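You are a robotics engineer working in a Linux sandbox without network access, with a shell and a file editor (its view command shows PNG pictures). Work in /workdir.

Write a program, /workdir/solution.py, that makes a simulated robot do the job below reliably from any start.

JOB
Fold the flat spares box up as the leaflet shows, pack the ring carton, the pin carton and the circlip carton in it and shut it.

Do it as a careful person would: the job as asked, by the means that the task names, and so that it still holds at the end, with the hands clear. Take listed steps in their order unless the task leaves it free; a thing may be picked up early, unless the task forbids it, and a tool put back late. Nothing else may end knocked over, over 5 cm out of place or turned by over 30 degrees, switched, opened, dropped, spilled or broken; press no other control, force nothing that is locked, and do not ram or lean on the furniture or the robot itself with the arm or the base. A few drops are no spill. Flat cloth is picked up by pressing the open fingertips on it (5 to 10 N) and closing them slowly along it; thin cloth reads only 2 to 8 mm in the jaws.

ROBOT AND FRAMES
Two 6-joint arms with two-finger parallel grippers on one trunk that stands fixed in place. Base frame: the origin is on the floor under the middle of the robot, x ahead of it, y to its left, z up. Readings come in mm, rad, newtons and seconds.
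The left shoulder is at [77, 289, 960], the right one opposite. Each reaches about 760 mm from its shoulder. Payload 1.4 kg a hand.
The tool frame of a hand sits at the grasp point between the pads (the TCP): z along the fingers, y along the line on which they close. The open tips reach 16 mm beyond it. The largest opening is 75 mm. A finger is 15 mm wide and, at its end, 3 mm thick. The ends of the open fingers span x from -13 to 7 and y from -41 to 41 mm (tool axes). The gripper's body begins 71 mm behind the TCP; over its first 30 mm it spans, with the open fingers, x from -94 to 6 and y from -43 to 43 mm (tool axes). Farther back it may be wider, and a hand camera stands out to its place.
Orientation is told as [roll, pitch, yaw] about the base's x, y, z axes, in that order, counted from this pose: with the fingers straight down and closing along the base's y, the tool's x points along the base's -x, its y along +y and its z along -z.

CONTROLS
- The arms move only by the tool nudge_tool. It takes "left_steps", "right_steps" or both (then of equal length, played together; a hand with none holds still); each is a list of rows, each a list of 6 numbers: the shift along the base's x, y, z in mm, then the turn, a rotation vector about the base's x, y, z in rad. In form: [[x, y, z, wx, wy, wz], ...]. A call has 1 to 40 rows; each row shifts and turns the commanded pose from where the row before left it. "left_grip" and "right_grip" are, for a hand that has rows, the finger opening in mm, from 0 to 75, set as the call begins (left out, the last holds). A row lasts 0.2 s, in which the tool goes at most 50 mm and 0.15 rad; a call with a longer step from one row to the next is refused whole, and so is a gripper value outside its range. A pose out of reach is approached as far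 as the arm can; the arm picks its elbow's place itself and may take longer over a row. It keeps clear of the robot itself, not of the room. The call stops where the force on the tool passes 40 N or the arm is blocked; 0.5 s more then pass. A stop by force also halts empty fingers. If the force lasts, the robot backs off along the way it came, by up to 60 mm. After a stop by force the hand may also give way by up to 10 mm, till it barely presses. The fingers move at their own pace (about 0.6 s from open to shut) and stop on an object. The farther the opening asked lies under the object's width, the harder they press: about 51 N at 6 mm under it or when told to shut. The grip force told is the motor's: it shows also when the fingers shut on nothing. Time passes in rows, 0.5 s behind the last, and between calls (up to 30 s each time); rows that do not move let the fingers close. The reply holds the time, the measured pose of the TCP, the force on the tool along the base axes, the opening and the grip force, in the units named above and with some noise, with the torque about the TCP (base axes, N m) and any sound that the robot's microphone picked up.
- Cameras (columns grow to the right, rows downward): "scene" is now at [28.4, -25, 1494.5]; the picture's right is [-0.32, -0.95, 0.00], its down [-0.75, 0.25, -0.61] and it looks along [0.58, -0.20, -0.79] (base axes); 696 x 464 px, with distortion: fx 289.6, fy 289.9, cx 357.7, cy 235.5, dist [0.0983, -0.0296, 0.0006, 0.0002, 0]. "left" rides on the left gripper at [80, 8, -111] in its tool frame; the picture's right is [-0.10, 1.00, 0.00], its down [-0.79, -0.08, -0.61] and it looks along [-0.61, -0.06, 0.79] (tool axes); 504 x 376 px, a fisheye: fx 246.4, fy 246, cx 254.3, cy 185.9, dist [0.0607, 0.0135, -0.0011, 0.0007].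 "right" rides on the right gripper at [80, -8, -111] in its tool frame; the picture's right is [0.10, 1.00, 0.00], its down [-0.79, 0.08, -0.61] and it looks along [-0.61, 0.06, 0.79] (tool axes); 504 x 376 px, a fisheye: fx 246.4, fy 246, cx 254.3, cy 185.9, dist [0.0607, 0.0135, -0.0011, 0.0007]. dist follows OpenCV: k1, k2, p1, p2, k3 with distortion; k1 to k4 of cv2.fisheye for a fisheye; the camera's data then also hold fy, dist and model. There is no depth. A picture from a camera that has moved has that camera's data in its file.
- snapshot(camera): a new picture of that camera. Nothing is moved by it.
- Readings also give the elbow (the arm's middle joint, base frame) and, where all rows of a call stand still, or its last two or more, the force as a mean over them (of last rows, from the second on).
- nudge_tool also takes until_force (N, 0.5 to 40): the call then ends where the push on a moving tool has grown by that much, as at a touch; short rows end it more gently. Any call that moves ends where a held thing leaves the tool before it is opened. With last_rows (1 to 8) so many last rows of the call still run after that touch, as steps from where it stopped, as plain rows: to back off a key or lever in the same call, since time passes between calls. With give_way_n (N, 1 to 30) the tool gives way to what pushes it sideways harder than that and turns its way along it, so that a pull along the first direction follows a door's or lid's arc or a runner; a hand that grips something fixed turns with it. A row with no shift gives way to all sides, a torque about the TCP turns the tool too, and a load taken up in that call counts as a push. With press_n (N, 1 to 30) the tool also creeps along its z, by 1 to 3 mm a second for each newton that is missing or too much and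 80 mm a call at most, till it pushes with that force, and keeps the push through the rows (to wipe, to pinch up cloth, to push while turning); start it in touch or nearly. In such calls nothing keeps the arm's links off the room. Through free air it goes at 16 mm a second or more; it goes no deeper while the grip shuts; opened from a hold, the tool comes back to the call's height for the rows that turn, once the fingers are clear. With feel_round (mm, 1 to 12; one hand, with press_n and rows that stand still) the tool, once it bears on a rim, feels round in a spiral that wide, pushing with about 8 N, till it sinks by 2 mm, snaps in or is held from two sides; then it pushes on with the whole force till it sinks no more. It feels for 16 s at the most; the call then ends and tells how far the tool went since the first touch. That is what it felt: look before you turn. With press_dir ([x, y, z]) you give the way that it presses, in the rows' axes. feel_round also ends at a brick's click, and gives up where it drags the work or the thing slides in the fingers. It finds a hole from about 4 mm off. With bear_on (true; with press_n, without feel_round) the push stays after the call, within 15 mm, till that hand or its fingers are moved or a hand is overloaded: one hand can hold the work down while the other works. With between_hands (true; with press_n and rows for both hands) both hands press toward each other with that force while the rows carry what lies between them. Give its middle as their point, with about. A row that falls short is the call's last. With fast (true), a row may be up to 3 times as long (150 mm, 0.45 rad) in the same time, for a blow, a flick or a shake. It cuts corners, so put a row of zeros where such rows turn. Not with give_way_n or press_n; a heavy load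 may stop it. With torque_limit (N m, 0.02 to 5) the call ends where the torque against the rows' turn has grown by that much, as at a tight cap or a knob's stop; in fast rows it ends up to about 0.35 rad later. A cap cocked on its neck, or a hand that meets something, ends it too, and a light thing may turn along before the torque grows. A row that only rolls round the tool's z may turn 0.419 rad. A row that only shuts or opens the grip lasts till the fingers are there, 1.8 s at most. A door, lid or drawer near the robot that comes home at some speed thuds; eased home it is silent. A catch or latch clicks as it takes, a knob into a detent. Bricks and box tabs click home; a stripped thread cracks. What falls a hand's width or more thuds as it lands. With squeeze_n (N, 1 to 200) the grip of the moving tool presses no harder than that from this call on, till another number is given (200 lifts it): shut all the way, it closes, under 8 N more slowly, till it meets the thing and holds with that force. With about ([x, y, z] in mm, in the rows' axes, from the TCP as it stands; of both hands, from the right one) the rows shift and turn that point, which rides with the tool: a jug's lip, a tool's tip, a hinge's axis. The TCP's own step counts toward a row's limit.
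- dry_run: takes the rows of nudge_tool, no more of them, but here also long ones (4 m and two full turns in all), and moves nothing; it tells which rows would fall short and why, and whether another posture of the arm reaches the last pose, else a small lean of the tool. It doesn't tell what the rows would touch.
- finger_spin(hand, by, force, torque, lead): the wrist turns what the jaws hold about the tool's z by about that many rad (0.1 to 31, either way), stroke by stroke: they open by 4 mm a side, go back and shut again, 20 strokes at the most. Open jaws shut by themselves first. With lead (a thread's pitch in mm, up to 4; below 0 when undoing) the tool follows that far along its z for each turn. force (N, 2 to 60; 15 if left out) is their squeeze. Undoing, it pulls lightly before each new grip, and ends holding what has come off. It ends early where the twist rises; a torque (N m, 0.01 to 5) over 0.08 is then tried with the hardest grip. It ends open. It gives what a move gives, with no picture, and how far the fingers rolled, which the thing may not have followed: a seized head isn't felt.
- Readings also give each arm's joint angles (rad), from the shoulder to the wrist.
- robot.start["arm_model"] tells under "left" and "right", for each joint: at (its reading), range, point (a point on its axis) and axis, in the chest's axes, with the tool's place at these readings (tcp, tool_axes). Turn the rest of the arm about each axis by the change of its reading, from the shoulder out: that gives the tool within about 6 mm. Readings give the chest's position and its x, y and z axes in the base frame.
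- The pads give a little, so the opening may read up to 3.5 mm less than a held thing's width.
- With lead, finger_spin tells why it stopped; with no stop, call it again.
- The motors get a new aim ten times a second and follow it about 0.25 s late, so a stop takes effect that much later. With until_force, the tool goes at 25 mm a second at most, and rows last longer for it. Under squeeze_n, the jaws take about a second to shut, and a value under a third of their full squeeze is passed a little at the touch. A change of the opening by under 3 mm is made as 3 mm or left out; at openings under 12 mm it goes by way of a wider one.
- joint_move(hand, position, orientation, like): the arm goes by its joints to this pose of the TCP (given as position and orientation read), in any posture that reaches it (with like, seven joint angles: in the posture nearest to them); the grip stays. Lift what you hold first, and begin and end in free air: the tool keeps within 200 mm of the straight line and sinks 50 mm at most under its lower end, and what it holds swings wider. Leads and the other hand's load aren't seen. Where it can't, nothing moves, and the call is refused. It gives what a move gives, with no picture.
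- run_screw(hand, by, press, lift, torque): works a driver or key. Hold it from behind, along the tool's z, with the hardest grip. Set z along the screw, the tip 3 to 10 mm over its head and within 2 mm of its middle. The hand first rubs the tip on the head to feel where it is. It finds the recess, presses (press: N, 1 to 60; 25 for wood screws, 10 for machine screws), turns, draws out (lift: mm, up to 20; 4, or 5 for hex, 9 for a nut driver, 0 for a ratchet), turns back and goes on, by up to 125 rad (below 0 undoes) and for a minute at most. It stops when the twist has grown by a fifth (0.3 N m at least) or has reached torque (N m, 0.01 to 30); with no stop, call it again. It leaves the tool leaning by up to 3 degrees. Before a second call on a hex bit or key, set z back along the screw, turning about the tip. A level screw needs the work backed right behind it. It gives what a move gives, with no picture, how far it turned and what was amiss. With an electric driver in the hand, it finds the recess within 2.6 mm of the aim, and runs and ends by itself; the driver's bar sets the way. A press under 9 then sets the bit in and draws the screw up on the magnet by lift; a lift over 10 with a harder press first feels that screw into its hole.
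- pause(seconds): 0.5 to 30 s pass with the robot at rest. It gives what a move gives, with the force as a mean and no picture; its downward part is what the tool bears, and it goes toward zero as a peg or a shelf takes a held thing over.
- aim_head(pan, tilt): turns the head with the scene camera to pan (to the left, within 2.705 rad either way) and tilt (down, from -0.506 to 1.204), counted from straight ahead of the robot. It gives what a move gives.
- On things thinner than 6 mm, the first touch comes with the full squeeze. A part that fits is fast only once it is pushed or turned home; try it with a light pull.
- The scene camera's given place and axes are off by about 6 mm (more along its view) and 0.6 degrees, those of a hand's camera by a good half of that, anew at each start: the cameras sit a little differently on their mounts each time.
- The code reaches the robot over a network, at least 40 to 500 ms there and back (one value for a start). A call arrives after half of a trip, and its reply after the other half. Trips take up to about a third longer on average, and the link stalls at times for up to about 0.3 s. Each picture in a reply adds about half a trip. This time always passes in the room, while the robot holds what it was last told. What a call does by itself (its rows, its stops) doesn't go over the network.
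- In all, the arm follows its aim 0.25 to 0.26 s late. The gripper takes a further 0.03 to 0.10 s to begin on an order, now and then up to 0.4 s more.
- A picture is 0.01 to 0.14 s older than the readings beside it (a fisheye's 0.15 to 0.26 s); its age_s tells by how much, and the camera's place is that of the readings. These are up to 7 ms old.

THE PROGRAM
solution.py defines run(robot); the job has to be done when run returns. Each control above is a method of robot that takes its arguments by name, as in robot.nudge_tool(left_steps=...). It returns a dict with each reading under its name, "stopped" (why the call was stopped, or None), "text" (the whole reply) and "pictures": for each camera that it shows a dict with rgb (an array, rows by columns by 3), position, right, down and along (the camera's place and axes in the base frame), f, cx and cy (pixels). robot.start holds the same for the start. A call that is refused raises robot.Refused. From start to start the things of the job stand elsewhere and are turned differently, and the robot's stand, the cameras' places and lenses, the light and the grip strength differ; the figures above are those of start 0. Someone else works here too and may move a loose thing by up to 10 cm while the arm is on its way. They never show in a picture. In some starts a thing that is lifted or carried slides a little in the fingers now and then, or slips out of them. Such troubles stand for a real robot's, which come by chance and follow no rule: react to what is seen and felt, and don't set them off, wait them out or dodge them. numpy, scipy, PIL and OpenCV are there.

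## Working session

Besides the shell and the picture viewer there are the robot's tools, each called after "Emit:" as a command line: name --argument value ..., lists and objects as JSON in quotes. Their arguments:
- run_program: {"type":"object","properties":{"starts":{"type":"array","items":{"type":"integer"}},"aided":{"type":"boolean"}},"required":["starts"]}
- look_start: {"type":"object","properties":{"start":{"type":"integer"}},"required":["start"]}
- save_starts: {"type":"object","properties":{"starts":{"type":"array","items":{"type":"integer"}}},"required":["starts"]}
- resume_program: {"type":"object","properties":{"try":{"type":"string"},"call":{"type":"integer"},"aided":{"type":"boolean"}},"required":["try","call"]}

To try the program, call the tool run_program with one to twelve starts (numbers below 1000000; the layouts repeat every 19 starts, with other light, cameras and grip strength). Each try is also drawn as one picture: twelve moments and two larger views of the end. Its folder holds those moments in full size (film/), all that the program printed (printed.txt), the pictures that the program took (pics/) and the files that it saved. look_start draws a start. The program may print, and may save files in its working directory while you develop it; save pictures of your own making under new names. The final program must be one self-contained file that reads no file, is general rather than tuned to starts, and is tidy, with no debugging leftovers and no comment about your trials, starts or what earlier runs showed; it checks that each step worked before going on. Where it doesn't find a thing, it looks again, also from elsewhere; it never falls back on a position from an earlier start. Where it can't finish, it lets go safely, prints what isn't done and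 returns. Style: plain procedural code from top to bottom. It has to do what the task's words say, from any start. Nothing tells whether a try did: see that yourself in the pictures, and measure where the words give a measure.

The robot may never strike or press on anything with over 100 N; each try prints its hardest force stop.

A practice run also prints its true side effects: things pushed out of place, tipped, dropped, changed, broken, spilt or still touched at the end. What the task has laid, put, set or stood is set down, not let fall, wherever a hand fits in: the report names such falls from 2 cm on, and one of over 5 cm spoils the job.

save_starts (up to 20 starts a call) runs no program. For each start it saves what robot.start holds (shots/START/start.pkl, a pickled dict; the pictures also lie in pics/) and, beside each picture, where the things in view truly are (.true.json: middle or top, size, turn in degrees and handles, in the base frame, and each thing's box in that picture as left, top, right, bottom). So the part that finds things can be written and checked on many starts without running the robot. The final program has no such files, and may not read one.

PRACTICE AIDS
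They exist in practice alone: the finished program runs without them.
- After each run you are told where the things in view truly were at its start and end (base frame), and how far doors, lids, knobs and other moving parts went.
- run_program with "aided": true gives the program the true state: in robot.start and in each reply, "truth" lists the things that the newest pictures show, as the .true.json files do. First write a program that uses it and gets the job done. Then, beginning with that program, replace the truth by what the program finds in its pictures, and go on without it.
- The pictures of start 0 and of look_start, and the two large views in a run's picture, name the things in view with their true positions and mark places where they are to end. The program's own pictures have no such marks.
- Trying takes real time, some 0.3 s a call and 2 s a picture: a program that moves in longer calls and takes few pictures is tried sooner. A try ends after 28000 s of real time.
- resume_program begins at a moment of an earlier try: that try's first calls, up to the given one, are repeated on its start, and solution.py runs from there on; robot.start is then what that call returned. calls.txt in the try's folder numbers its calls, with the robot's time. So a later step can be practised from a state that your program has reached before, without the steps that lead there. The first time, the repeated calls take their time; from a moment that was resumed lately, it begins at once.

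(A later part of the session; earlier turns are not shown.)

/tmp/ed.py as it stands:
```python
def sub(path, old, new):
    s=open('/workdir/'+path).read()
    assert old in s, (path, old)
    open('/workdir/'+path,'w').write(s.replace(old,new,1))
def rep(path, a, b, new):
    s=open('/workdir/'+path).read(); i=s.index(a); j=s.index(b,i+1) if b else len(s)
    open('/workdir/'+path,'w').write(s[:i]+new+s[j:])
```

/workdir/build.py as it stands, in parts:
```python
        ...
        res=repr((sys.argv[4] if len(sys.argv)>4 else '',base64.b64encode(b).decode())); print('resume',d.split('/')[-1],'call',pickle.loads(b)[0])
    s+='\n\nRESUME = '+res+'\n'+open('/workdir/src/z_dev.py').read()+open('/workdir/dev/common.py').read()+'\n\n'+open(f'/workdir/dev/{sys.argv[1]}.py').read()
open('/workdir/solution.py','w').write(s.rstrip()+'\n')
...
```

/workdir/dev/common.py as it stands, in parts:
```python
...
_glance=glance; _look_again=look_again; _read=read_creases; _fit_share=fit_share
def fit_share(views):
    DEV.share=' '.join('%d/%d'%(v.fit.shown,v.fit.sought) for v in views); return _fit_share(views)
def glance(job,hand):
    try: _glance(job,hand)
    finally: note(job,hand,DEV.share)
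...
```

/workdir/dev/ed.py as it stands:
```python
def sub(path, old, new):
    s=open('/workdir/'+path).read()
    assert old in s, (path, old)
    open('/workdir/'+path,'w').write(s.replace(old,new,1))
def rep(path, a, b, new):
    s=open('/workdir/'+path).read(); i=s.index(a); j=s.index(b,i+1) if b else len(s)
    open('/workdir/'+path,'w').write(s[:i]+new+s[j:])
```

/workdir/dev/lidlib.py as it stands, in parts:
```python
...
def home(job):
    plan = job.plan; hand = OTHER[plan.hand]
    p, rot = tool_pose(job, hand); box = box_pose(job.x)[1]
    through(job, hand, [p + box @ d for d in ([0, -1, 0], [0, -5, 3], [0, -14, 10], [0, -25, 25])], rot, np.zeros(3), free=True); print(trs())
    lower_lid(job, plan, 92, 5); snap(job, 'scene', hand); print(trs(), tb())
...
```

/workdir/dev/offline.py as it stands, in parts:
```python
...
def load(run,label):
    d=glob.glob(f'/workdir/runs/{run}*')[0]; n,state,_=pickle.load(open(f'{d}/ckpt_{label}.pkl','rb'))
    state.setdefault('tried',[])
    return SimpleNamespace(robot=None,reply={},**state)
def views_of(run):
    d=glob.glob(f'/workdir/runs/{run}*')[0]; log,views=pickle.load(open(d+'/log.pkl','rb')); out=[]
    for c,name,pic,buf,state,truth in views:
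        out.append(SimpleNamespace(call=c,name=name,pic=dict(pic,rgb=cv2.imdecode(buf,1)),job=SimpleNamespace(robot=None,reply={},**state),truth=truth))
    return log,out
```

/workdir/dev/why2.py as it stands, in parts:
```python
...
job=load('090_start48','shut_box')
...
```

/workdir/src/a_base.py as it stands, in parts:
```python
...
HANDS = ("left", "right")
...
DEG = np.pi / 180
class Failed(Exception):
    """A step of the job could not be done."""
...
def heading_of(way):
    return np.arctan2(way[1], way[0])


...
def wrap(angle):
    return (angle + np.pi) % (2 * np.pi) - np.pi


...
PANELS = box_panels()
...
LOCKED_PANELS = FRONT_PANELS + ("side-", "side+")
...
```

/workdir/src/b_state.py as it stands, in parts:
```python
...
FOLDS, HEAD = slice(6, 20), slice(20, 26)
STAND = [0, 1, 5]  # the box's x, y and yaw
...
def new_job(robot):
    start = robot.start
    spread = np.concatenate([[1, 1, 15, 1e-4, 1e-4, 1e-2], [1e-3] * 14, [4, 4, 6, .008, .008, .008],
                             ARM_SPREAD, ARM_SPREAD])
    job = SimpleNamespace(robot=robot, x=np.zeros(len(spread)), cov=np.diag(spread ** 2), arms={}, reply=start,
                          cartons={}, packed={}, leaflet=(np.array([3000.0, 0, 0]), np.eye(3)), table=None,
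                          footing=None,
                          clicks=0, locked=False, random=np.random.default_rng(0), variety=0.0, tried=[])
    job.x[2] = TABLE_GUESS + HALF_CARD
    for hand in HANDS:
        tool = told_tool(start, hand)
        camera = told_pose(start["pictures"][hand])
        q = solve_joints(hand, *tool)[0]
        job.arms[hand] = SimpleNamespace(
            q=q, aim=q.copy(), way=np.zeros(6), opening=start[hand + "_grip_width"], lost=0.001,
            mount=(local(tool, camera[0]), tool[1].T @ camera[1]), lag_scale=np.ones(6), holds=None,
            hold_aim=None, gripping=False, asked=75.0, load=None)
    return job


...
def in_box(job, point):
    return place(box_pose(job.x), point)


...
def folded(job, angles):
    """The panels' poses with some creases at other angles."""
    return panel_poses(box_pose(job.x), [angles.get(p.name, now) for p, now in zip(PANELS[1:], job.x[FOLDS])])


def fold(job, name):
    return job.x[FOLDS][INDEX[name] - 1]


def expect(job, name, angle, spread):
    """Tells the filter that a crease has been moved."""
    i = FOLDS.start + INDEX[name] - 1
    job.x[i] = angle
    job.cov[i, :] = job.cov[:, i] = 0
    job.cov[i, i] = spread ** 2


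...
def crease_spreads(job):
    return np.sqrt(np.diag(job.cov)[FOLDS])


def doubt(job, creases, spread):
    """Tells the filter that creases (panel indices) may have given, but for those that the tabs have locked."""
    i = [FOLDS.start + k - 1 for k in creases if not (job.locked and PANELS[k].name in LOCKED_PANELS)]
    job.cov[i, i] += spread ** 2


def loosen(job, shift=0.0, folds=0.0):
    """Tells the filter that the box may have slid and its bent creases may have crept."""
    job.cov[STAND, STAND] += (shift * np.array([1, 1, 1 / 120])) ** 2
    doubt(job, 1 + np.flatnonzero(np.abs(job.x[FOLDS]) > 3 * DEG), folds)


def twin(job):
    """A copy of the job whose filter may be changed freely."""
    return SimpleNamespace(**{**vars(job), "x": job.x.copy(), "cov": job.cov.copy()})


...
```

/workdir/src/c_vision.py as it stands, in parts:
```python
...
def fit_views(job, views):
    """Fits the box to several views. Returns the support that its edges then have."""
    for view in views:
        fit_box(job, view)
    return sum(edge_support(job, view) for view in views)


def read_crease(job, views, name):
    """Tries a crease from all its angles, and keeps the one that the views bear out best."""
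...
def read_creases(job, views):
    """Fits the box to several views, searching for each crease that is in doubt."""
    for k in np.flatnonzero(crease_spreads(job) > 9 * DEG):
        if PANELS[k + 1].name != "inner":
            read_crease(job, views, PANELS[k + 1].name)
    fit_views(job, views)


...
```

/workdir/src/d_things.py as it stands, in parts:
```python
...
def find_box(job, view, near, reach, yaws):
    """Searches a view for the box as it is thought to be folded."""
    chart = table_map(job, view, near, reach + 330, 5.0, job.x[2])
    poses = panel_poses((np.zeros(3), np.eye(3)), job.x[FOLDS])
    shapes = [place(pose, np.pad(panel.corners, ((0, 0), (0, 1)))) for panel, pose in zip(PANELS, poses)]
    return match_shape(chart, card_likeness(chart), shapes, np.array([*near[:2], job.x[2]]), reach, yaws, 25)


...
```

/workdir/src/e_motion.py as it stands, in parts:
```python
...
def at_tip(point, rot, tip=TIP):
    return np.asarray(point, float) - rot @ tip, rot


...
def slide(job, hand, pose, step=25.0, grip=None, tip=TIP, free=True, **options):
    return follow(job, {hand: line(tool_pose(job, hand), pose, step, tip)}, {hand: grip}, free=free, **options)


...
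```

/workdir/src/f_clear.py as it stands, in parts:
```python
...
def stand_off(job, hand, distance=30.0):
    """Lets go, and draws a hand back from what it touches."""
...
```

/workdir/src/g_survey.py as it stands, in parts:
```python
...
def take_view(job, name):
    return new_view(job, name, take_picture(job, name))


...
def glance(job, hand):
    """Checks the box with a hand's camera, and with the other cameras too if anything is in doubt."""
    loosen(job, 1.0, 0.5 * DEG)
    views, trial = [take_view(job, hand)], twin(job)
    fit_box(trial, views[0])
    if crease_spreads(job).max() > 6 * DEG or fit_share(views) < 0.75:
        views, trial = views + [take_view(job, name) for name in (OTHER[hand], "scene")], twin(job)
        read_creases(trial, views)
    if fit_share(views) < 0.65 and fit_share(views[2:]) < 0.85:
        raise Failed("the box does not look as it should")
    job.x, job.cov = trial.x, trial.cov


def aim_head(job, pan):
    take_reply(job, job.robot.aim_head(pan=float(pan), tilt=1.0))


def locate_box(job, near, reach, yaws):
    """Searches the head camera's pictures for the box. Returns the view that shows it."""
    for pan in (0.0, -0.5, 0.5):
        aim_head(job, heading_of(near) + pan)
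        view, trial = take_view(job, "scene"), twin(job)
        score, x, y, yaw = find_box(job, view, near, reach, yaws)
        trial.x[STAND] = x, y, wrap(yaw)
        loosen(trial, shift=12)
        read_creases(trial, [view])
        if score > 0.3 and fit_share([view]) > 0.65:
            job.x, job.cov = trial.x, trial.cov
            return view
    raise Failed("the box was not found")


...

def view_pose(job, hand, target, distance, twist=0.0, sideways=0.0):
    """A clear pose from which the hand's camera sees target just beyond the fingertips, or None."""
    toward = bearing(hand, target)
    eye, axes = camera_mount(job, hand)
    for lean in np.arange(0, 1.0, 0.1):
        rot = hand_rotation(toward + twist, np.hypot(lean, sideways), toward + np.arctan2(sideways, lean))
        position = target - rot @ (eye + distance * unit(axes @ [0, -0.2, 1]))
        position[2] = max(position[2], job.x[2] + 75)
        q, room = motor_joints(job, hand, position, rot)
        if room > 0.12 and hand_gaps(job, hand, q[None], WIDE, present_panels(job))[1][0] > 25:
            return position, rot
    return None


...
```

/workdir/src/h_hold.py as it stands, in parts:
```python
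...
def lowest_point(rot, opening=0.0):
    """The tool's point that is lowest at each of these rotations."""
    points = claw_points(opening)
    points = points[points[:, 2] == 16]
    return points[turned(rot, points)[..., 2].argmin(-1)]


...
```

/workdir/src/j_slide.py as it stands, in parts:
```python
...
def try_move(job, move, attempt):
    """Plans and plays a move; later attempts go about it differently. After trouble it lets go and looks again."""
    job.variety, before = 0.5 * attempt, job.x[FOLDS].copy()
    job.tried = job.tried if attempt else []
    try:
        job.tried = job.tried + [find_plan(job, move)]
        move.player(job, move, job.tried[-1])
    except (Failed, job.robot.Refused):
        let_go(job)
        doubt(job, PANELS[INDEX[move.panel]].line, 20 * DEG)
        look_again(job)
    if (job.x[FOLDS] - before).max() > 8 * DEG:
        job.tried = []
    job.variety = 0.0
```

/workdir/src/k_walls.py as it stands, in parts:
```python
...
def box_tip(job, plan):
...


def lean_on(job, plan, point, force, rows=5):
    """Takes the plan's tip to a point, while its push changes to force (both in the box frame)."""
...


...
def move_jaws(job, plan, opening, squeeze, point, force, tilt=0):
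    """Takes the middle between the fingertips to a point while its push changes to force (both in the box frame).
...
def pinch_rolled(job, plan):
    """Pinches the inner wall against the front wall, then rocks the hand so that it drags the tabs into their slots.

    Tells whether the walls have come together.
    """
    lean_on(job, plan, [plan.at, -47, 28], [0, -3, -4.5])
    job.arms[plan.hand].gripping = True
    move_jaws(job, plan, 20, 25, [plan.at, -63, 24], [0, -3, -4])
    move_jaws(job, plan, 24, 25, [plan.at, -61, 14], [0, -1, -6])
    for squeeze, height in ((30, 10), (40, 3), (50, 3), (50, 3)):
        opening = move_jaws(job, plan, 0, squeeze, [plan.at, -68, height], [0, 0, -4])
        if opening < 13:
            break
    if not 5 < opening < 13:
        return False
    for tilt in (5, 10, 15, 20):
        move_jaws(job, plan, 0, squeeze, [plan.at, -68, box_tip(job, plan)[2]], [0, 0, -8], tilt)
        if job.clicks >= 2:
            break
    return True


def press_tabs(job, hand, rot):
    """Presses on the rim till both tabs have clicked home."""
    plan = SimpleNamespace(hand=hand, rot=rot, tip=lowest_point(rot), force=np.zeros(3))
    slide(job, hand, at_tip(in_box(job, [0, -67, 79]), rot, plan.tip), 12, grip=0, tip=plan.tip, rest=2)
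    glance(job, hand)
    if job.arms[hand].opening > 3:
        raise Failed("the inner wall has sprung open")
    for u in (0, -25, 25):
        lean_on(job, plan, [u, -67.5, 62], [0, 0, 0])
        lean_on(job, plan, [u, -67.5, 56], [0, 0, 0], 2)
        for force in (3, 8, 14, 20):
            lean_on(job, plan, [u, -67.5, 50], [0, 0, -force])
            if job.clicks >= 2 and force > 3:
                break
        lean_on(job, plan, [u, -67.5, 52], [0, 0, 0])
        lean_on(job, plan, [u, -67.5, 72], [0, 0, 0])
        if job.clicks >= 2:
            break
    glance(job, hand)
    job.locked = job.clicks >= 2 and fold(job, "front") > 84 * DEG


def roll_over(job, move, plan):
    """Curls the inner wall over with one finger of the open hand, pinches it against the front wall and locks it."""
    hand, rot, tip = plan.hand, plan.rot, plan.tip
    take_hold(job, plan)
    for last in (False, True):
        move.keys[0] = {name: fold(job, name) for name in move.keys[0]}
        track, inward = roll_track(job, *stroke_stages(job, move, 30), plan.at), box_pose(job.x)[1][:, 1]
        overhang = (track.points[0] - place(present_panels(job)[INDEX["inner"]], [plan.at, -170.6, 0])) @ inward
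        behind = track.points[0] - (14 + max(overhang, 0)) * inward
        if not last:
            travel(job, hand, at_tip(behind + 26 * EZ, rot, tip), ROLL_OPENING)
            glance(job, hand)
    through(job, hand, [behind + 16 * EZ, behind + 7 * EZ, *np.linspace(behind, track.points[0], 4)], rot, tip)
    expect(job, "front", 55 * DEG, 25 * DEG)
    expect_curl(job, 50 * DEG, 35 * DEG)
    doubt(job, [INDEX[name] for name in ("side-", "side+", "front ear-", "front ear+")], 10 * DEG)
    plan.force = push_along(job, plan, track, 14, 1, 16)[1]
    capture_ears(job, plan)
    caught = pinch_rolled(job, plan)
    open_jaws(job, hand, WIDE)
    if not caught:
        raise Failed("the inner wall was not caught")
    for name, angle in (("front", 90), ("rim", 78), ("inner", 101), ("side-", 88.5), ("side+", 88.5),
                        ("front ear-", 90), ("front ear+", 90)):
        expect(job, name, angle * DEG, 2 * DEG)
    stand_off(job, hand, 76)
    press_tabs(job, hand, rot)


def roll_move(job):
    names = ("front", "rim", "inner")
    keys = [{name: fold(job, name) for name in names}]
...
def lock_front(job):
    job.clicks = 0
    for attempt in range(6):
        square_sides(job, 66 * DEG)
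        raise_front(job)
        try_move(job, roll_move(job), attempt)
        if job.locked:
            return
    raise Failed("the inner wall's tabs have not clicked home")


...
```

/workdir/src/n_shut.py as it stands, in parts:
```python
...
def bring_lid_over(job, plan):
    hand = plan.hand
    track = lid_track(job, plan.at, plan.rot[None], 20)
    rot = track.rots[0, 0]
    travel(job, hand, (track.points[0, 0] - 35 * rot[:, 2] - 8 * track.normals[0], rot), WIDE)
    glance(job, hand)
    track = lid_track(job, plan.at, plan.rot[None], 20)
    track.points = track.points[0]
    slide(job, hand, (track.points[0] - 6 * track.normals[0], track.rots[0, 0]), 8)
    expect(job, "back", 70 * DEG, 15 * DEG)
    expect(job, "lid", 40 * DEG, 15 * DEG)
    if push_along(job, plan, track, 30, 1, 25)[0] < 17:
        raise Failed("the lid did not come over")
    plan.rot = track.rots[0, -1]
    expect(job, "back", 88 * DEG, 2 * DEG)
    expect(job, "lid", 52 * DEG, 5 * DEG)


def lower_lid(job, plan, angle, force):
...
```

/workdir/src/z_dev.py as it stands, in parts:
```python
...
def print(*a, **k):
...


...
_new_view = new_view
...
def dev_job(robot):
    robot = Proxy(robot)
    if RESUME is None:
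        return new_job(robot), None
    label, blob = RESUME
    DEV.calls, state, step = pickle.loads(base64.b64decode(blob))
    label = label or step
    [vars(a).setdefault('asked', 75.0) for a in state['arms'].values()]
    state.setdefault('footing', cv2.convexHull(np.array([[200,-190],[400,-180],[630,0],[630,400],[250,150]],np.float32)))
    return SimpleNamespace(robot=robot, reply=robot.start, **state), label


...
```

Emit:
resume_program --try "103_start77" --call 299 --aided true

```text
start 77: the program ran to its end; ended at 793 s after 41 calls; force stops 0; side effects: kit box is still touched; picture: runs/112_start77/film.png
truly, at the start (base frame, mm): flat spares box middle [490.0, 120.0, 741.0], turned 4.0 degrees; ring carton middle [612.0, -178.0, 749.0], turned -52.0 degrees; flat spares box inside top [490.0, 122.0, 743.0], turned 4.0 degrees; pin carton middle [485.0, -88.0, 750.0], turned 15.0 degrees; circlip carton middle [445.0, -173.0, 749.0], turned -140.0 degrees; flat spares box left side middle [370.0, 112.0, 741.0], turned to 0.0 degrees (shut 90.0, open 0.0); flat spares box left back ear middle [364.0, 207.0, 741.0], turned to 0.0 degrees (shut 90.0, open 0.0); flat spares box left front ear middle [376.0, 15.0, 741.0], turned to -0.0 degrees (shut 90.0, open 0.0); flat spares box left lid wing middle [368.0, 302.0, 741.0], turned to 0.0 degrees (shut 90.0, open 0.0); flat spares box back wall middle [484.0, 216.0, 741.0], turned to -0.0 degrees (shut 90.0, open 0.0); flat spares box front wall middle [497.0, 25.0, 741.0], turned to -0.0 degrees (shut 90.0, open 0.0); flat spares box wall top middle [498.0, -3.0, 741.0], turned to -0.0 degrees (shut 90.0, open 0.0); flat spares box inner wall middle [500.0, -30.0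, 741.0], turned to -0.0 degrees (shut 90.0, open 0.0); flat spares box lid middle [478.0, 306.0, 741.0], turned to 0.0 degrees (shut 90.0, open 0.0); flat spares box right side middle [611.0, 128.0, 741.0], turned to 0.0 degrees (shut 90.0, open 0.0); flat spares box right back ear middle [604.0, 223.0, 741.0], turned to 0.0 degrees (shut 90.0, open 0.0)
truly, at the end (base frame, mm): flat spares box middle [436.0, 137.0, 741.0], turned -8.0 degrees; ring carton middle [612.0, -178.0, 749.0], turned -52.0 degrees; flat spares box inside top [436.0, 138.0, 743.0], turned -8.0 degrees; pin carton middle [490.0, -124.0, 750.0], turned 17.0 degrees; circlip carton middle [445.0, -173.0, 749.0], turned -140.0 degrees; flat spares box wall top middle [427.0, 69.0, 790.0], turned to 80.2 degrees (shut 90.0, open 0.0); flat spares box back wall middle [450.0, 232.0, 742.0], turned to 0.0 degrees (shut 90.0, open 0.0); flat spares box inner wall middle [427.0, 73.0, 767.0], turned to 98.8 degrees (shut 90.0, open 0.0); flat spares box front wall middle [426.0, 66.0, 766.0], turned to 89.5 degrees (shut 90.0, open 0.0); flat spares box left back ear middle [376.0, 222.0, 766.0], turned to 74.3 degrees (shut 90.0, open 0.0); flat spares box right back ear middle [516.0, 199.0, 766.0], turned to 80.0 degrees (shut 90.0, open 0.0); flat spares box left front ear middle [359.0, 79.0, 766.0], turned to 89.6 degrees (shut 90.0, open 0.0); flat spares box right front ear middle [494.0, 60.0, 766.0], turned to 89.6 degrees (shut 90.0, open 0.0); flat spares box left side middle [340.0, 150.0, 766.0], turned to 88.8 degrees (shut 90.0, open 0.0); flat spares box right side middle [532.0, 123.0, 766.0], turned to 88.8 degrees (shut 90.0, open 0.0); flat spares box lid middle [462.0, 321.0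, 742.0], turned to -0.0 degrees (shut 90.0, open 0.0)
truly, parts that move: flat spares box left side turns from 90 (shut) to 0 (open) degrees: 0 at the start, 0 to 91.1 on the way, 88.8 at the end; flat spares box left back ear turns from 90 (shut) to 0 (open) degrees: 0 at the start, 0 to 74.3 on the way, 74.3 at the end; flat spares box left front ear turns from 90 (shut) to 0 (open) degrees: -0 at the start, -0 to 129.9 on the way, 89.6 at the end; flat spares box left lid wing turns from 90 (shut) to 0 (open) degrees: 0 at the start, 0 to 0 on the way, 0 at the end; flat spares box back wall turns from 90 (shut) to 0 (open) degrees: -0 at the start, -0 to -0 on the way, 0 at the end; flat spares box front wall turns from 90 (shut) to 0 (open) degrees: -0 at the start, -0 to 100 on the way, 89.5 at the end; flat spares box wall top turns from 90 (shut) to 0 (open) degrees: -0 at the start, -0 to 98 on the way, 80.2 at the end; flat spares box inner wall turns from 90 (shut) to 0 (open) degrees: -0 at the start, -0 to 109.6 on the way, 98.8 at the end
```

```bash
cd /workdir; ./p "" 250 | grep -v File
```

```text
== 112_start77
--- lock_front at call 299, clock 709
 299 >> roll inner: r 0.4/0.8 at 0 z [ 38.  -0. -92.] hold [ 0. 40.] [0. 0. 0.] var 0.0 1s
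 301 r 70/78 box 437 137 y-8 (-6 -2 +1) s- 73/76 fe- 74/77 be- 74 s+ 75 fe+ 76 be+ 80 fr 34 rim 12/9
       pushed 97% 8.6 N  fe- 129 s+ 70 fe+ 130 fr 100 rim 49 in 11
   jaws (20, 25) [  0 -63  24] [0, -3, -4] w 21.8 g 16 [ -2.3 -64.   14.3] fr 88.9 rim 92.5 in 67.9 Fz 4 tilt 0.5 box [741.0, -8.0, 0]
   jaws (24, 25) [  0 -61  14] [0, -1, -6] w 24.3 g 2 [ -2.6 -61.9   6.9] fr 88.7 rim 89.7 in 72.3 Fz 7 tilt 0.5 box [741.0, -8.0, 0]
   jaws (0, 30) [  0 -68  10] [0, 0, -4] w 8.6 g 35 [ -3.7 -67.7   7.5] fr 90.0 rim 70.6 in 109.6 Fz 1 tilt 0.2 box [741.0, -8.0, 0]
   jaws (0, 30) [  0.  -68.    7.4] [0, 0, -8] 5 w 9.8 g 32 [ -4.1 -67.    6.6] fr 90.5 rim 74.7 in 105.5 Fz 10 tilt 4.4 box [741.0, -8.0, 0]
   [329] heard: click, click
   jaws (0, 30) [  0. -68.   4.] [0, 0, -8] 10 w 13.1 g 29 [ -3.5 -67.4   7. ] fr 90.6 rim 80.6 in 99.9 Fz 12 tilt 9.0 box [741.0, -8.0, 0]
   after open fr 89.5 rim 80.3 in 98.8
   after stand off fr 89.5 rim 80.2 in 98.8
 333 r 47/47 box 436 137 y-8 (-4 -2 +0) s- 89 fe- 90 s+ 89 fe+ 90 fr 90 rim 80 in 99
 340 r 41/42 box 436 137 y-8 (-4 -2 +0)
   after press fr 89.5 rim 80.2 in 98.8 True
Traceback (most recent call last):
RuntimeError: stop
--- fail at call 340, clock 792
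```

```bash
cd /workdir; python3 - <<'EOF'
exec(open('/workdir/dev/ed.py').read())
rep('src/k_walls.py','    for tilt in (5, 10, 15, 20):','def roll_over','''    for tilt in (5, 9, 12, 15):
        if job.clicks < 2:
            move_jaws(job, plan, 0, squeeze, [plan.at, -68, box_tip(job, plan)[2]], [0, 0, -8], tilt)
    return True


def press_tabs(job, hand, rot):
    """Presses on the rim till both tabs have clicked home."""
    plan = SimpleNamespace(hand=hand, rot=rot, tip=lowest_point(rot), force=np.zeros(3))
    slide(job, hand, at_tip(in_box(job, [0, -67, 79]), rot, plan.tip), 12, grip=0, tip=plan.tip, rest=2)
    if glance(job, hand) < 0.65 or job.arms[hand].opening > 3:
        raise Failed("the inner wall has sprung open")
    for u in (0, -25, 25):
        if job.clicks >= 2:
            return
        lean_on(job, plan, [u, -67.5, 62], [0, 0, 0])
        lean_on(job, plan, [u, -67.5, 56], [0, 0, 0], 2)
        for force in (3, 8, 14, 20):
            if job.clicks < 2:
                lean_on(job, plan, [u, -67.5, 50], [0, 0, -force])
        lean_on(job, plan, [u, -67.5, 52], [0, 0, 0])
        lean_on(job, plan, [u, -67.5, 72], [0, 0, 0])


''')
sub('src/k_walls.py','''    press_tabs(job, hand, rot)


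def roll_move''','''    press_tabs(job, hand, rot)
    if job.clicks < 2:
        raise Failed("the tabs have not clicked")
    job.locked = True


def roll_move''')
sub('src/g_survey.py','''    """Checks the box with a hand's camera, and with the other cameras too if anything is in doubt."""''','''    """Checks the box with a hand's camera, and with the other cameras too if anything is in doubt.

    Returns the share of the box's outline that the hand's camera bears out.
    """''')
sub('src/g_survey.py','''        raise Failed("the box does not look as it should")
    job.x, job.cov = trial.x, trial.cov
''','''        raise Failed("the box does not look as it should")
    job.x, job.cov = trial.x, trial.cov
    return fit_share(views[:1])
''')
sub('dev/common.py','    try: _glance(job,hand)','    try: return _glance(job,hand)')
EOF
cat src/f_clear.py | sed -n '/^def stand_off/,$p'; cat src/l_lid.py
```

```text
def stand_off(job, hand, distance=30.0):
    """Lets go, and draws a hand back from what it touches."""
    arm = job.arms[hand]
    position, rot = tool_pose(job, hand)
    ways = [EZ - 0.6 * rot[:, 2], EZ + unit((ARM_BASE[hand] - position) * [1, 1, 0]), -rot[:, 2]]
    if arm.gripping or arm.opening > arm.asked + 3:
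        send(job, {hand: arm.q[None]}, rest=1)
        open_jaws(job, hand, min(max(PINCH_OPENING, arm.opening + 12), WIDE))
        ways, distance = ways[-1:] + ways, max(distance, 45)
    arm.holds = None
    for way in ways:
        goal = (position + distance * unit(way), rot)
        if motor_joints(job, hand, *goal)[1] > 0:
            follow(job, {hand: line(tool_pose(job, hand), goal, 12)}, free=True)
            return


def park(job, hand):
    if job.arms[hand].holds is not None:
        stand_off(job, hand)
    if np.linalg.norm(tool_pose(job, hand)[0] - park_pose(hand)[0]) > 40:
        travel(job, hand, park_pose(hand))


# ---------------------------------------------------------------- back wall, wings and flap

WING_STANDS = [(425, 45, 32), (430, 110, 45)]
ANY_GRIP = [(slant, up) for slant in (-30, -15, 0, 15, 30) for up in (1, -1)]


def grip_frames(spot, grips):
    """Tool poses in a panel's frame whose fingertips reach over its far edge to spot.

    Each grip is a slant (degrees) and the sign of the tool's y along the panel's normal.
    """
    ways = [(-spin(2, slant * DEG) @ EY, up * EZ) for slant, up in grips]
    rots = np.array([np.column_stack([np.cross(up, way), up, way]) for way, up in ways])
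    return np.array([*spot, 0]) - rots @ TIP, rots


def grip_path(stages, name, frames):
    """Tool poses (candidate, stage) that ride with a panel."""
    poses = [stage[INDEX[name]] for stage in stages]
    return np.stack([place(pose, frames[0]) for pose in poses], 1), np.stack([pose[1] @ frames[1] for pose in poses], 1)


def bending_wrench(job, poses, name, spot):
    """Force and moment at a spot of a panel that hold the creases between it and the floor at their angles."""
    point = place(poses[INDEX[name]], [*spot, 0])
    rows, moments = [], []
    for k in PANELS[INDEX[name]].line:
        panel, rest = PANELS[k], job.x[FOLDS][k - 1]
        axis = poses[k][1] @ panel.axis
        rows.append(np.r_[np.cross(axis, point - place(poses[k], panel.point)), 150 * axis])
        strain = (crease_angle(poses, k) - rest) / max(13 * DEG, 0.9 * rest)
        moments.append(crease_moment(panel.name) * np.clip(strain, -1, 1))
    return np.linalg.lstsq(np.array(rows), moments, rcond=0.02)[0] * [1, 1, 1, 150, 150, 150]


def key_stages(job, keys, count):
    return stroke_stages(job, SimpleNamespace(keys=keys, pushes=np.zeros(len(keys))), count)[0]


def plan_grip(job, move):
    """Each of the move's ways lists crease angles: it is held at the last but one and let go at the last."""
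    options = []
    for keys in move.ways:
        stages = key_stages(job, keys[:-1], 7) + [folded(job, keys[-1])]
        stages = stages[:1] + stages + stages[-1:]
        for spot in move.spots:
            frames = grip_frames(spot, move.grips)
            positions, rots = grip_path(stages, move.panel, frames)
            positions[:, [0, -1]] -= move.approach * rots[..., 2][:, [0, -1]]
            wrenches = np.array([bending_wrench(job, poses, move.panel, spot) for poses in stages])
            wrenches[-2:] = 0
            for hand in HANDS:
                rated = path_costs(job, hand, positions, rots, 3, stages, wrenches, move.touched, FINGER_SIDE != 0)
                options += [SimpleNamespace(hand=hand, cost=rated.costs[i] + 1 + rots[k, :, 2, 2].max(),
                                            balls=rated.balls[i], aimed=rated.aimed[i], rot=rots[k, 0], at=spot,
                                            frame=(frames[0][k:k + 1], frames[1][k:k + 1]), keys=list(keys),
                                            points=positions[k] + rots[k] @ TIP, forces=wrenches[:, :3])
                            for i, k in enumerate(rated.keep)]
    return pair_up(job, options, move.support, stages)


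def riding_path(move, plan, stages):
    positions, rots = grip_path(stages, move.panel, plan.frame)
    return positions[0], rots[0]


def turn_gripped(job, move, plan):
    """Shuts the jaws on a panel, turns it, holds it till its creases have set, turns it back and lets go."""
    hand = plan.hand
    stages = key_stages(job, plan.keys[:-1], 30)
    path = riding_path(move, plan, stages)
    wrenches = np.array([bending_wrench(job, poses, move.panel, plan.at) for poses in stages])
    job.arms[hand].gripping = True
    follow(job, {hand: (path[0][:1], path[1][:1])}, {hand: 0}, rest=8, squeeze_n=45)
    if not 0.7 < job.arms[hand].opening < 7:
        raise Failed(f"the {hand} hand missed the card")
    if follow(job, {hand: path}, pushes={hand: wrenches}) or job.arms[hand].opening < 0.7:
        raise Failed(f"the {hand} hand lost the card")
    for name, (angle, spread) in move.resting.items():
        expect(job, name, angle * DEG, spread * DEG)
    wait(job, 3)
    path = riding_path(move, plan, key_stages(job, plan.keys[-2:], 12))
    follow(job, {hand: path}, pushes={hand: np.linspace(0.8, 0, 12)[:, None] * wrenches[-1]})
    open_jaws(job, hand, 26)
    position, rot = tool_pose(job, hand)
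    slide(job, hand, (position - (move.approach + 5) * rot[:, 2], rot), 12)
    glance(job, hand)


def grip_and_turn(job, move, plan):
    hand = plan.hand
    take_hold(job, plan)
    position, rot = (a[0] for a in riding_path(move, plan, [present_panels(job)]))
    travel(job, hand, (position - move.approach * rot[:, 2], rot), 45)
    glance(job, hand)
    plan.keys[0] = {name: fold(job, name) for name in plan.keys[0]}
    pose = tuple(a[0] for a in riding_path(move, plan, [present_panels(job)]))
    slide(job, hand, pose, 10)
    settle(job, hand, pose)
    turn_gripped(job, move, plan)


def scoop_path(job, move, plan):
    """Tool positions by which the lower finger gets under the raised lid and lifts it into the jaws."""
    stages = key_stages(job, [{name: fold(job, name) for name in plan.keys[0]}, plan.keys[0]], 12)
    edge = np.array([place(poses[INDEX["flap"]], [plan.at[0], 292, 0]) for poses in stages])
    end, rot = (a[0] for a in riding_path(move, plan, stages[-1:]))
    normal, steps = stages[-1][INDEX["lid"]][1][:, 2], np.arange(12)
    return (end + edge - edge[-1] + np.outer(np.interp(steps, [0, 2, 8, 11], [8, 22, 22, 0]), normal)
            - np.outer(np.interp(steps, [0, 3, 9], [34, 34, 0]), rot[:, 2])), rot, normal


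def scoop_and_turn(job, move, plan):
    hand = plan.hand
    take_hold(job, plan)
    path, rot, normal = scoop_path(job, move, plan)
    travel(job, hand, (path[0] - 40 * rot[:, 2], rot), 48)
    glance(job, hand)
    path, rot, normal = scoop_path(job, move, plan)
    slide(job, hand, (path[0], rot), 12)
    through(job, hand, path[1:10], rot, np.zeros(3), np.outer(np.minimum(np.arange(9) / 3, 1), 0.9 * normal))
    turn_gripped(job, move, plan)


def angles_of(names, *rows):
    return [{name: angle * DEG for name, angle in zip(names, row)} for row in rows]


def lid_edge_move(job):
    return lift_move("lid", "flap", [(u, 292) for u in (0, -40, 40)], 40, {"back": 7 * DEG, "flap": 4 * DEG}, 45)


def back_move(job):
    ways = [angles_of(("back", "lid"), (max(10, fold(job, "back") / DEG), 42), (50, 32), (88, lid), (51, lid))
            for lid in (12, 4)]
    return SimpleNamespace(planner=plan_grip, player=scoop_and_turn, liked=FLAT_STANDS, fair=4.0, support="floor",
                           panel="lid", ways=ways, spots=[(u, 234) for u in (-40, 0, 40)], grips=ANY_GRIP,
                           touched=["lid", "flap"], approach=20, resting={"back": (44, 12), "lid": (17, 12)})


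def raise_back(job):
    for attempt in range(8):
        if fold(job, "back") > 33 * DEG:
            return
        low = place(present_panels(job)[INDEX["flap"]], [0, 292, 0])[2] < job.x[2] + 32
        try_move(job, lid_edge_move(job) if low else back_move(job), max(attempt - 1, 0))
    raise Failed("the back wall does not come up")


def hinge_move(job):
    """Bends the crease between the back wall and the lid, so that the wings stand high enough to be gripped."""
    back, lid = fold(job, "back") / DEG, fold(job, "lid") / DEG
    ways = [angles_of(("back", "lid"), (back, lid), (held, 60), (held, 36)) for held in (max(back, 44), 38)]
    return SimpleNamespace(planner=plan_grip, player=grip_and_turn, liked=FLAT_STANDS, fair=4.0, support="floor",
                           panel="lid", ways=ways, spots=[(u, 234) for u in (-40, 0, 40)], grips=ANY_GRIP,
                           touched=["lid", "flap"], approach=72, resting={"back": (42, 10), "lid": (32, 10)})


def wing_move(job, s):
    name = "wing" + TAG[s]
    back, now = fold(job, "back") / DEG, fold(job, name) / DEG
    ways = [angles_of(("back", name), (back, now), (back + more, now + 40), (back + more, 157), (back + more, 91))
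            for more in (0, -15, 15)]
    resting = {name: (89, 3), "back": (back, 12), "lid": (fold(job, "lid") / DEG, 6), "flap": (-8, 7)}
    return SimpleNamespace(planner=plan_grip, player=grip_and_turn, liked=WING_STANDS, fair=3.5, support="front",
                           panel=name, ways=ways, spots=[(s * 122, 220)], grips=[(-s * a, -s) for a in (0, 10, 20, 30)],
                           touched=[name, "lid", "~flap"], approach=45, resting=resting)


def flap_move(job):
    names = ("back", "lid", "flap")
    ways = [angles_of(names, [fold(job, name) / DEG for name in names], (back, 14, 102), (back, 14, 60))
            for back in (25, 15)]
    return SimpleNamespace(planner=plan_grip, player=grip_and_turn, liked=WING_STANDS + FLAT_STANDS, fair=4.0,
                           support="front", panel="flap", ways=ways, spots=[(u, 272) for u in (-20, 0, 20)],
                           grips=ANY_GRIP, touched=["flap"], approach=45,
                           resting={"flap": (57, 4), "back": (20, 14), "lid": (13, 7)})


def fold_wings(job):
    for s in TAG:
        for attempt in range(5):
            if fold(job, "wing" + TAG[s]) > (81 if attempt < 3 else 76) * DEG:
                break
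            if s < 0 and attempt % 2 == 0 and fold(job, "back") + fold(job, "lid") < 66 * DEG:
                try_move(job, hinge_move(job), attempt // 2)
            try_move(job, wing_move(job, s), attempt)
        else:
            raise Failed("a wing of the lid does not stay folded in")
    for attempt in range(5):
        if fold(job, "flap") > 43 * DEG:
            return
        try_move(job, flap_move(job), attempt)
    raise Failed("the lid's flap does not stay folded in")
```

```bash
cd /workdir; python3 - <<'EOF'
exec(open('/workdir/dev/ed.py').read())
sub('src/k_walls.py','''    for name, angle in (("front", 90), ("rim", 78), ("inner", 101), ("side-", 88.5), ("side+", 88.5),
                        ("front ear-", 90), ("front ear+", 90)):
        expect(job, name, angle * DEG, 2 * DEG)
    stand_off(job, hand, 76)
    press_tabs(job, hand, rot)
    if job.clicks < 2:
        raise Failed("the tabs have not clicked")
    job.locked = True
''','''    expect_rolled(job)
    stand_off(job, hand, 76)
    press_tabs(job, hand, rot)
    if job.clicks < 2:
        raise Failed("the tabs have not clicked")
''')
sub('src/k_walls.py','''def roll_over(job, move, plan):''','''def expect_rolled(job):
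    for name, angle in zip(LOCKED_PANELS, (89.5, 80, 99, 89.5, 89.5, 88.7, 88.7)):
        expect(job, name, angle * DEG, 1.5 * DEG)


def roll_over(job, move, plan):''')
sub('src/k_walls.py','''        if job.locked:
            return
    raise Failed("the inner wall's''','''        if job.clicks >= 2 and fold(job, "front") > 80 * DEG:
            expect_rolled(job)
            job.locked = True
            return
    raise Failed("the inner wall's''')
rep('src/g_survey.py','def locate_box','def view_pose','''def fold_guesses(job):
    """The crease angles that are expected and, if they differ much, those from before the last move."""
    sprung = np.where(crease_spreads(job) > 9 * DEG, job.before, job.x[FOLDS])
    return [job.x[FOLDS].copy(), sprung][:1 + int(np.abs(sprung - job.x[FOLDS]).max() > 15 * DEG)]


def locate_box(job, near, reach, yaws):
    """Searches the head camera's pictures for the box. Returns the view that shows it."""
    for pan in (0.0, -0.5, 0.5):
        aim_head(job, heading_of(near) + pan)
        view = take_view(job, "scene")
        for folds in fold_guesses(job):
            trial = twin(job)
            trial.x[FOLDS] = folds
            score, x, y, yaw = find_box(trial, view, near, reach, yaws)
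            trial.x[STAND] = x, y, wrap(yaw)
            loosen(trial, shift=12)
            read_creases(trial, [view])
            if score > 0.3 and fit_share([view]) > 0.65:
                job.x, job.cov = trial.x, trial.cov
                return view
    raise Failed("the box was not found")


def look_again(job):
    """With the hands parked, finds where the box is and how it is folded. Returns the head camera's view."""
    loosen(job, 4, 5 * DEG)
    aim_head(job, heading_of(job.x))
    views, fits = [take_view(job, name) for name in ("scene", *HANDS)], []
    for folds in fold_guesses(job):
        trial = twin(job)
        trial.x[FOLDS] = folds
        read_creases(trial, views)
        doubt(trial, 1 + np.flatnonzero(crease_spreads(job) > 9 * DEG), 12 * DEG)
        fits.append((read_creases(trial, views), fit_share(views[:1]), trial))
    _, share, trial = max(fits, key=lambda fit: fit[0])
    if share > 0.85:
        job.x, job.cov = trial.x, trial.cov
    else:
        locate_box(job, job.x[:2], 200, job.x[5] + np.arange(-60, 61, 4) * DEG)
        read_creases(job, views)
    return views[0]


''')
sub('src/c_vision.py','''    """Fits the box to several views, searching for each crease that is in doubt."""''','''    """Fits the box to several views, searching for each crease that is in doubt. Returns the edges' support."""''')
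sub('src/c_vision.py','''            read_crease(job, views, PANELS[k + 1].name)
    fit_views(job, views)''','''            read_crease(job, views, PANELS[k + 1].name)
    return fit_views(job, views)''')
sub('src/j_slide.py','''    job.variety, before = 0.5 * attempt, job.x[FOLDS].copy()''','''    job.variety, job.before = 0.5 * attempt, job.x[FOLDS].copy()''')
sub('src/j_slide.py','''    if (job.x[FOLDS] - before).max() > 8 * DEG:''','''    if (job.x[FOLDS] - job.before).max() > 8 * DEG:''')
sub('src/b_state.py','''                          cartons={}, packed={}, leaflet=(np.array([3000.0, 0, 0]), np.eye(3)), table=None,
                          footing=None,
                          clicks=0, locked=False, random=np.random.default_rng(0), variety=0.0, tried=[])''','''                          cartons={}, packed={}, leaflet=(np.array([3000.0, 0, 0]), np.eye(3)), table=None,
                          footing=None, clicks=0, locked=False, before=np.zeros(len(PANELS) - 1), tried=[],
                          variety=0.0, random=np.random.default_rng(0))''')
sub('src/z_dev.py',"    state.setdefault('footing'","    state.setdefault('before', state['x'][FOLDS].copy())\n    state.setdefault('footing'")
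EOF
grep -v '^$' runs/105*/out.txt | cut -c1-170 | tail -25; ls runs/105*/; cat src/d_things.py | sed -n '/^def find_box/,/^def /p'
```

```text
 597 r 114/122 box 417 56 y31 (+6 -6 -1) s- 89 fe- 90 be- 77/83 s+ 89 be+ 88 fr 90 rim 79 in 100 bk 13/16 flp 59 w- 87/90
 605 r 109/116 box 420 48 y1 (+5 -5 -0) lid 26
 605 >> shut flap: l 0.0/0.6 at 0.0 z [   0.   -0. -100.] hold [-50. -69.] [  0.  62. -79.] var 0.0 2s
 607 r 176/188 box 420 48 y1 (+4 -3 -1)
 613 l 61/70 box 420 48 y1 (+5 -3 -0) w+ 90/87
       pushed 93% 4.6 N  be- 128 be+ 130 bk 74 lid 57 w- 84
       pushed 94% 5.6 N  be- 88 be+ 111 bk 78 w+ 85
 640 !! the box does not look as it should 
 640 r 25/93 box 421 10 y-3 (+4 +35 +4) be- 89/77 be+ 109/88MISS bk 78/88 lid 58/64 w- 85/92
 654 !! the box was not found  be- 84 bk 34 lid 39
 654 A 60/135 box 422 -15 y0 (+3 +60 +1) be- 84/77 bk 34/88MISS lid 39/64MISS w- 85/92
Traceback (most recent call last):
  File "solution.py", line 3046, in tuck_flap
  File "solution.py", line 3019, in set_lid_ajar
  File "solution.py", line 3237, in glance
  File "solution.py", line 1402, in glance
<run_path>.Failed: the box does not look as it should
During handling of the above exception, another exception occurred:
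Traceback (most recent call last):
  File "solution.py", line 2223, in try_move
  File "solution.py", line 3240, in look_again
  File "solution.py", line 1436, in look_again
  File "solution.py", line 1422, in locate_box
<run_path>.Failed: the box was not found
--- fail at call 654, clock 1515
calls.txt
ckpt_595.pkl
ckpt_fail.pkl
ckpt_shut_box.pkl
film
film.png
log.pkl
out.txt
pics
printed.txt
solution.py
def find_box(job, view, near, reach, yaws):
    """Searches a view for the box as it is thought to be folded."""
    chart = table_map(job, view, near, reach + 330, 5.0, job.x[2])
    poses = panel_poses((np.zeros(3), np.eye(3)), job.x[FOLDS])
    shapes = [place(pose, np.pad(panel.corners, ((0, 0), (0, 1)))) for panel, pose in zip(PANELS, poses)]
    return match_shape(chart, card_likeness(chart), shapes, np.array([*near[:2], job.x[2]]), reach, yaws, 25)


def find_leaflet(job, view):
```

```bash
cd /workdir; ./build.py all; cat > dev/relook.py <<'EOF'
"""relook.py RUN FIRSTCALL CKPT: runs look_again offline on recorded views"""
exec(open('/workdir/dev/offline.py').read())
import time
log,V=views_of(sys.argv[1]); V=[v for v in V if v.call>=int(sys.argv[2])]
job=V[0].job; job.before=load(sys.argv[1],sys.argv[3]).x[FOLDS].copy()
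print('before',(job.before/DEG).round(),'\nnow',(job.x[FOLDS]/DEG).round(),[(v.call,v.name) for v in V])
it=iter(V)
def take_view(job,name):
    v=next(it); return _new_view(job,v.name,v.pic)
def aim_head(job,pan): pass
def loosen0(*a): pass
t=time.process_time(); _look_again(job); print((job.x[FOLDS]/DEG).round(),job.x[[0,1]],job.x[5]/DEG,time.process_time()-t)
EOF
python3 dev/relook.py 105 643 595
```

```text
before [ 89.  90.  83.  87.  89.  88.  90.  77. 102.  16.  22.  62.  90.  88.] 
now [ 89.  89.  77.  87.  89.  88.  90.  77. 101.  88.  64.  59.  92.  87.] [(646, 'scene'), (647, 'left'), (648, 'right'), (650, 'scene'), (652, 'scene'), (654, 'scene')]
[ 89.  89.  77.  87.  89.  88.  90.  77. 102.  39.  37.  90.  84.  87.] [426.3 -12.1] -0.032142804522657595 18.213872521000003
```

```bash
cd /workdir; python3 - <<'EOF'
exec(open('/workdir/dev/ed.py').read())
sub('src/n_shut.py','''    expect(job, "lid", 52 * DEG, 5 * DEG)
''','''    expect(job, "lid", 52 * DEG, 5 * DEG)
    expect(job, "flap", min(fold(job, "flap"), 65 * DEG), 6 * DEG)
''')
EOF
./build.py all
```

```text
(no output)
```

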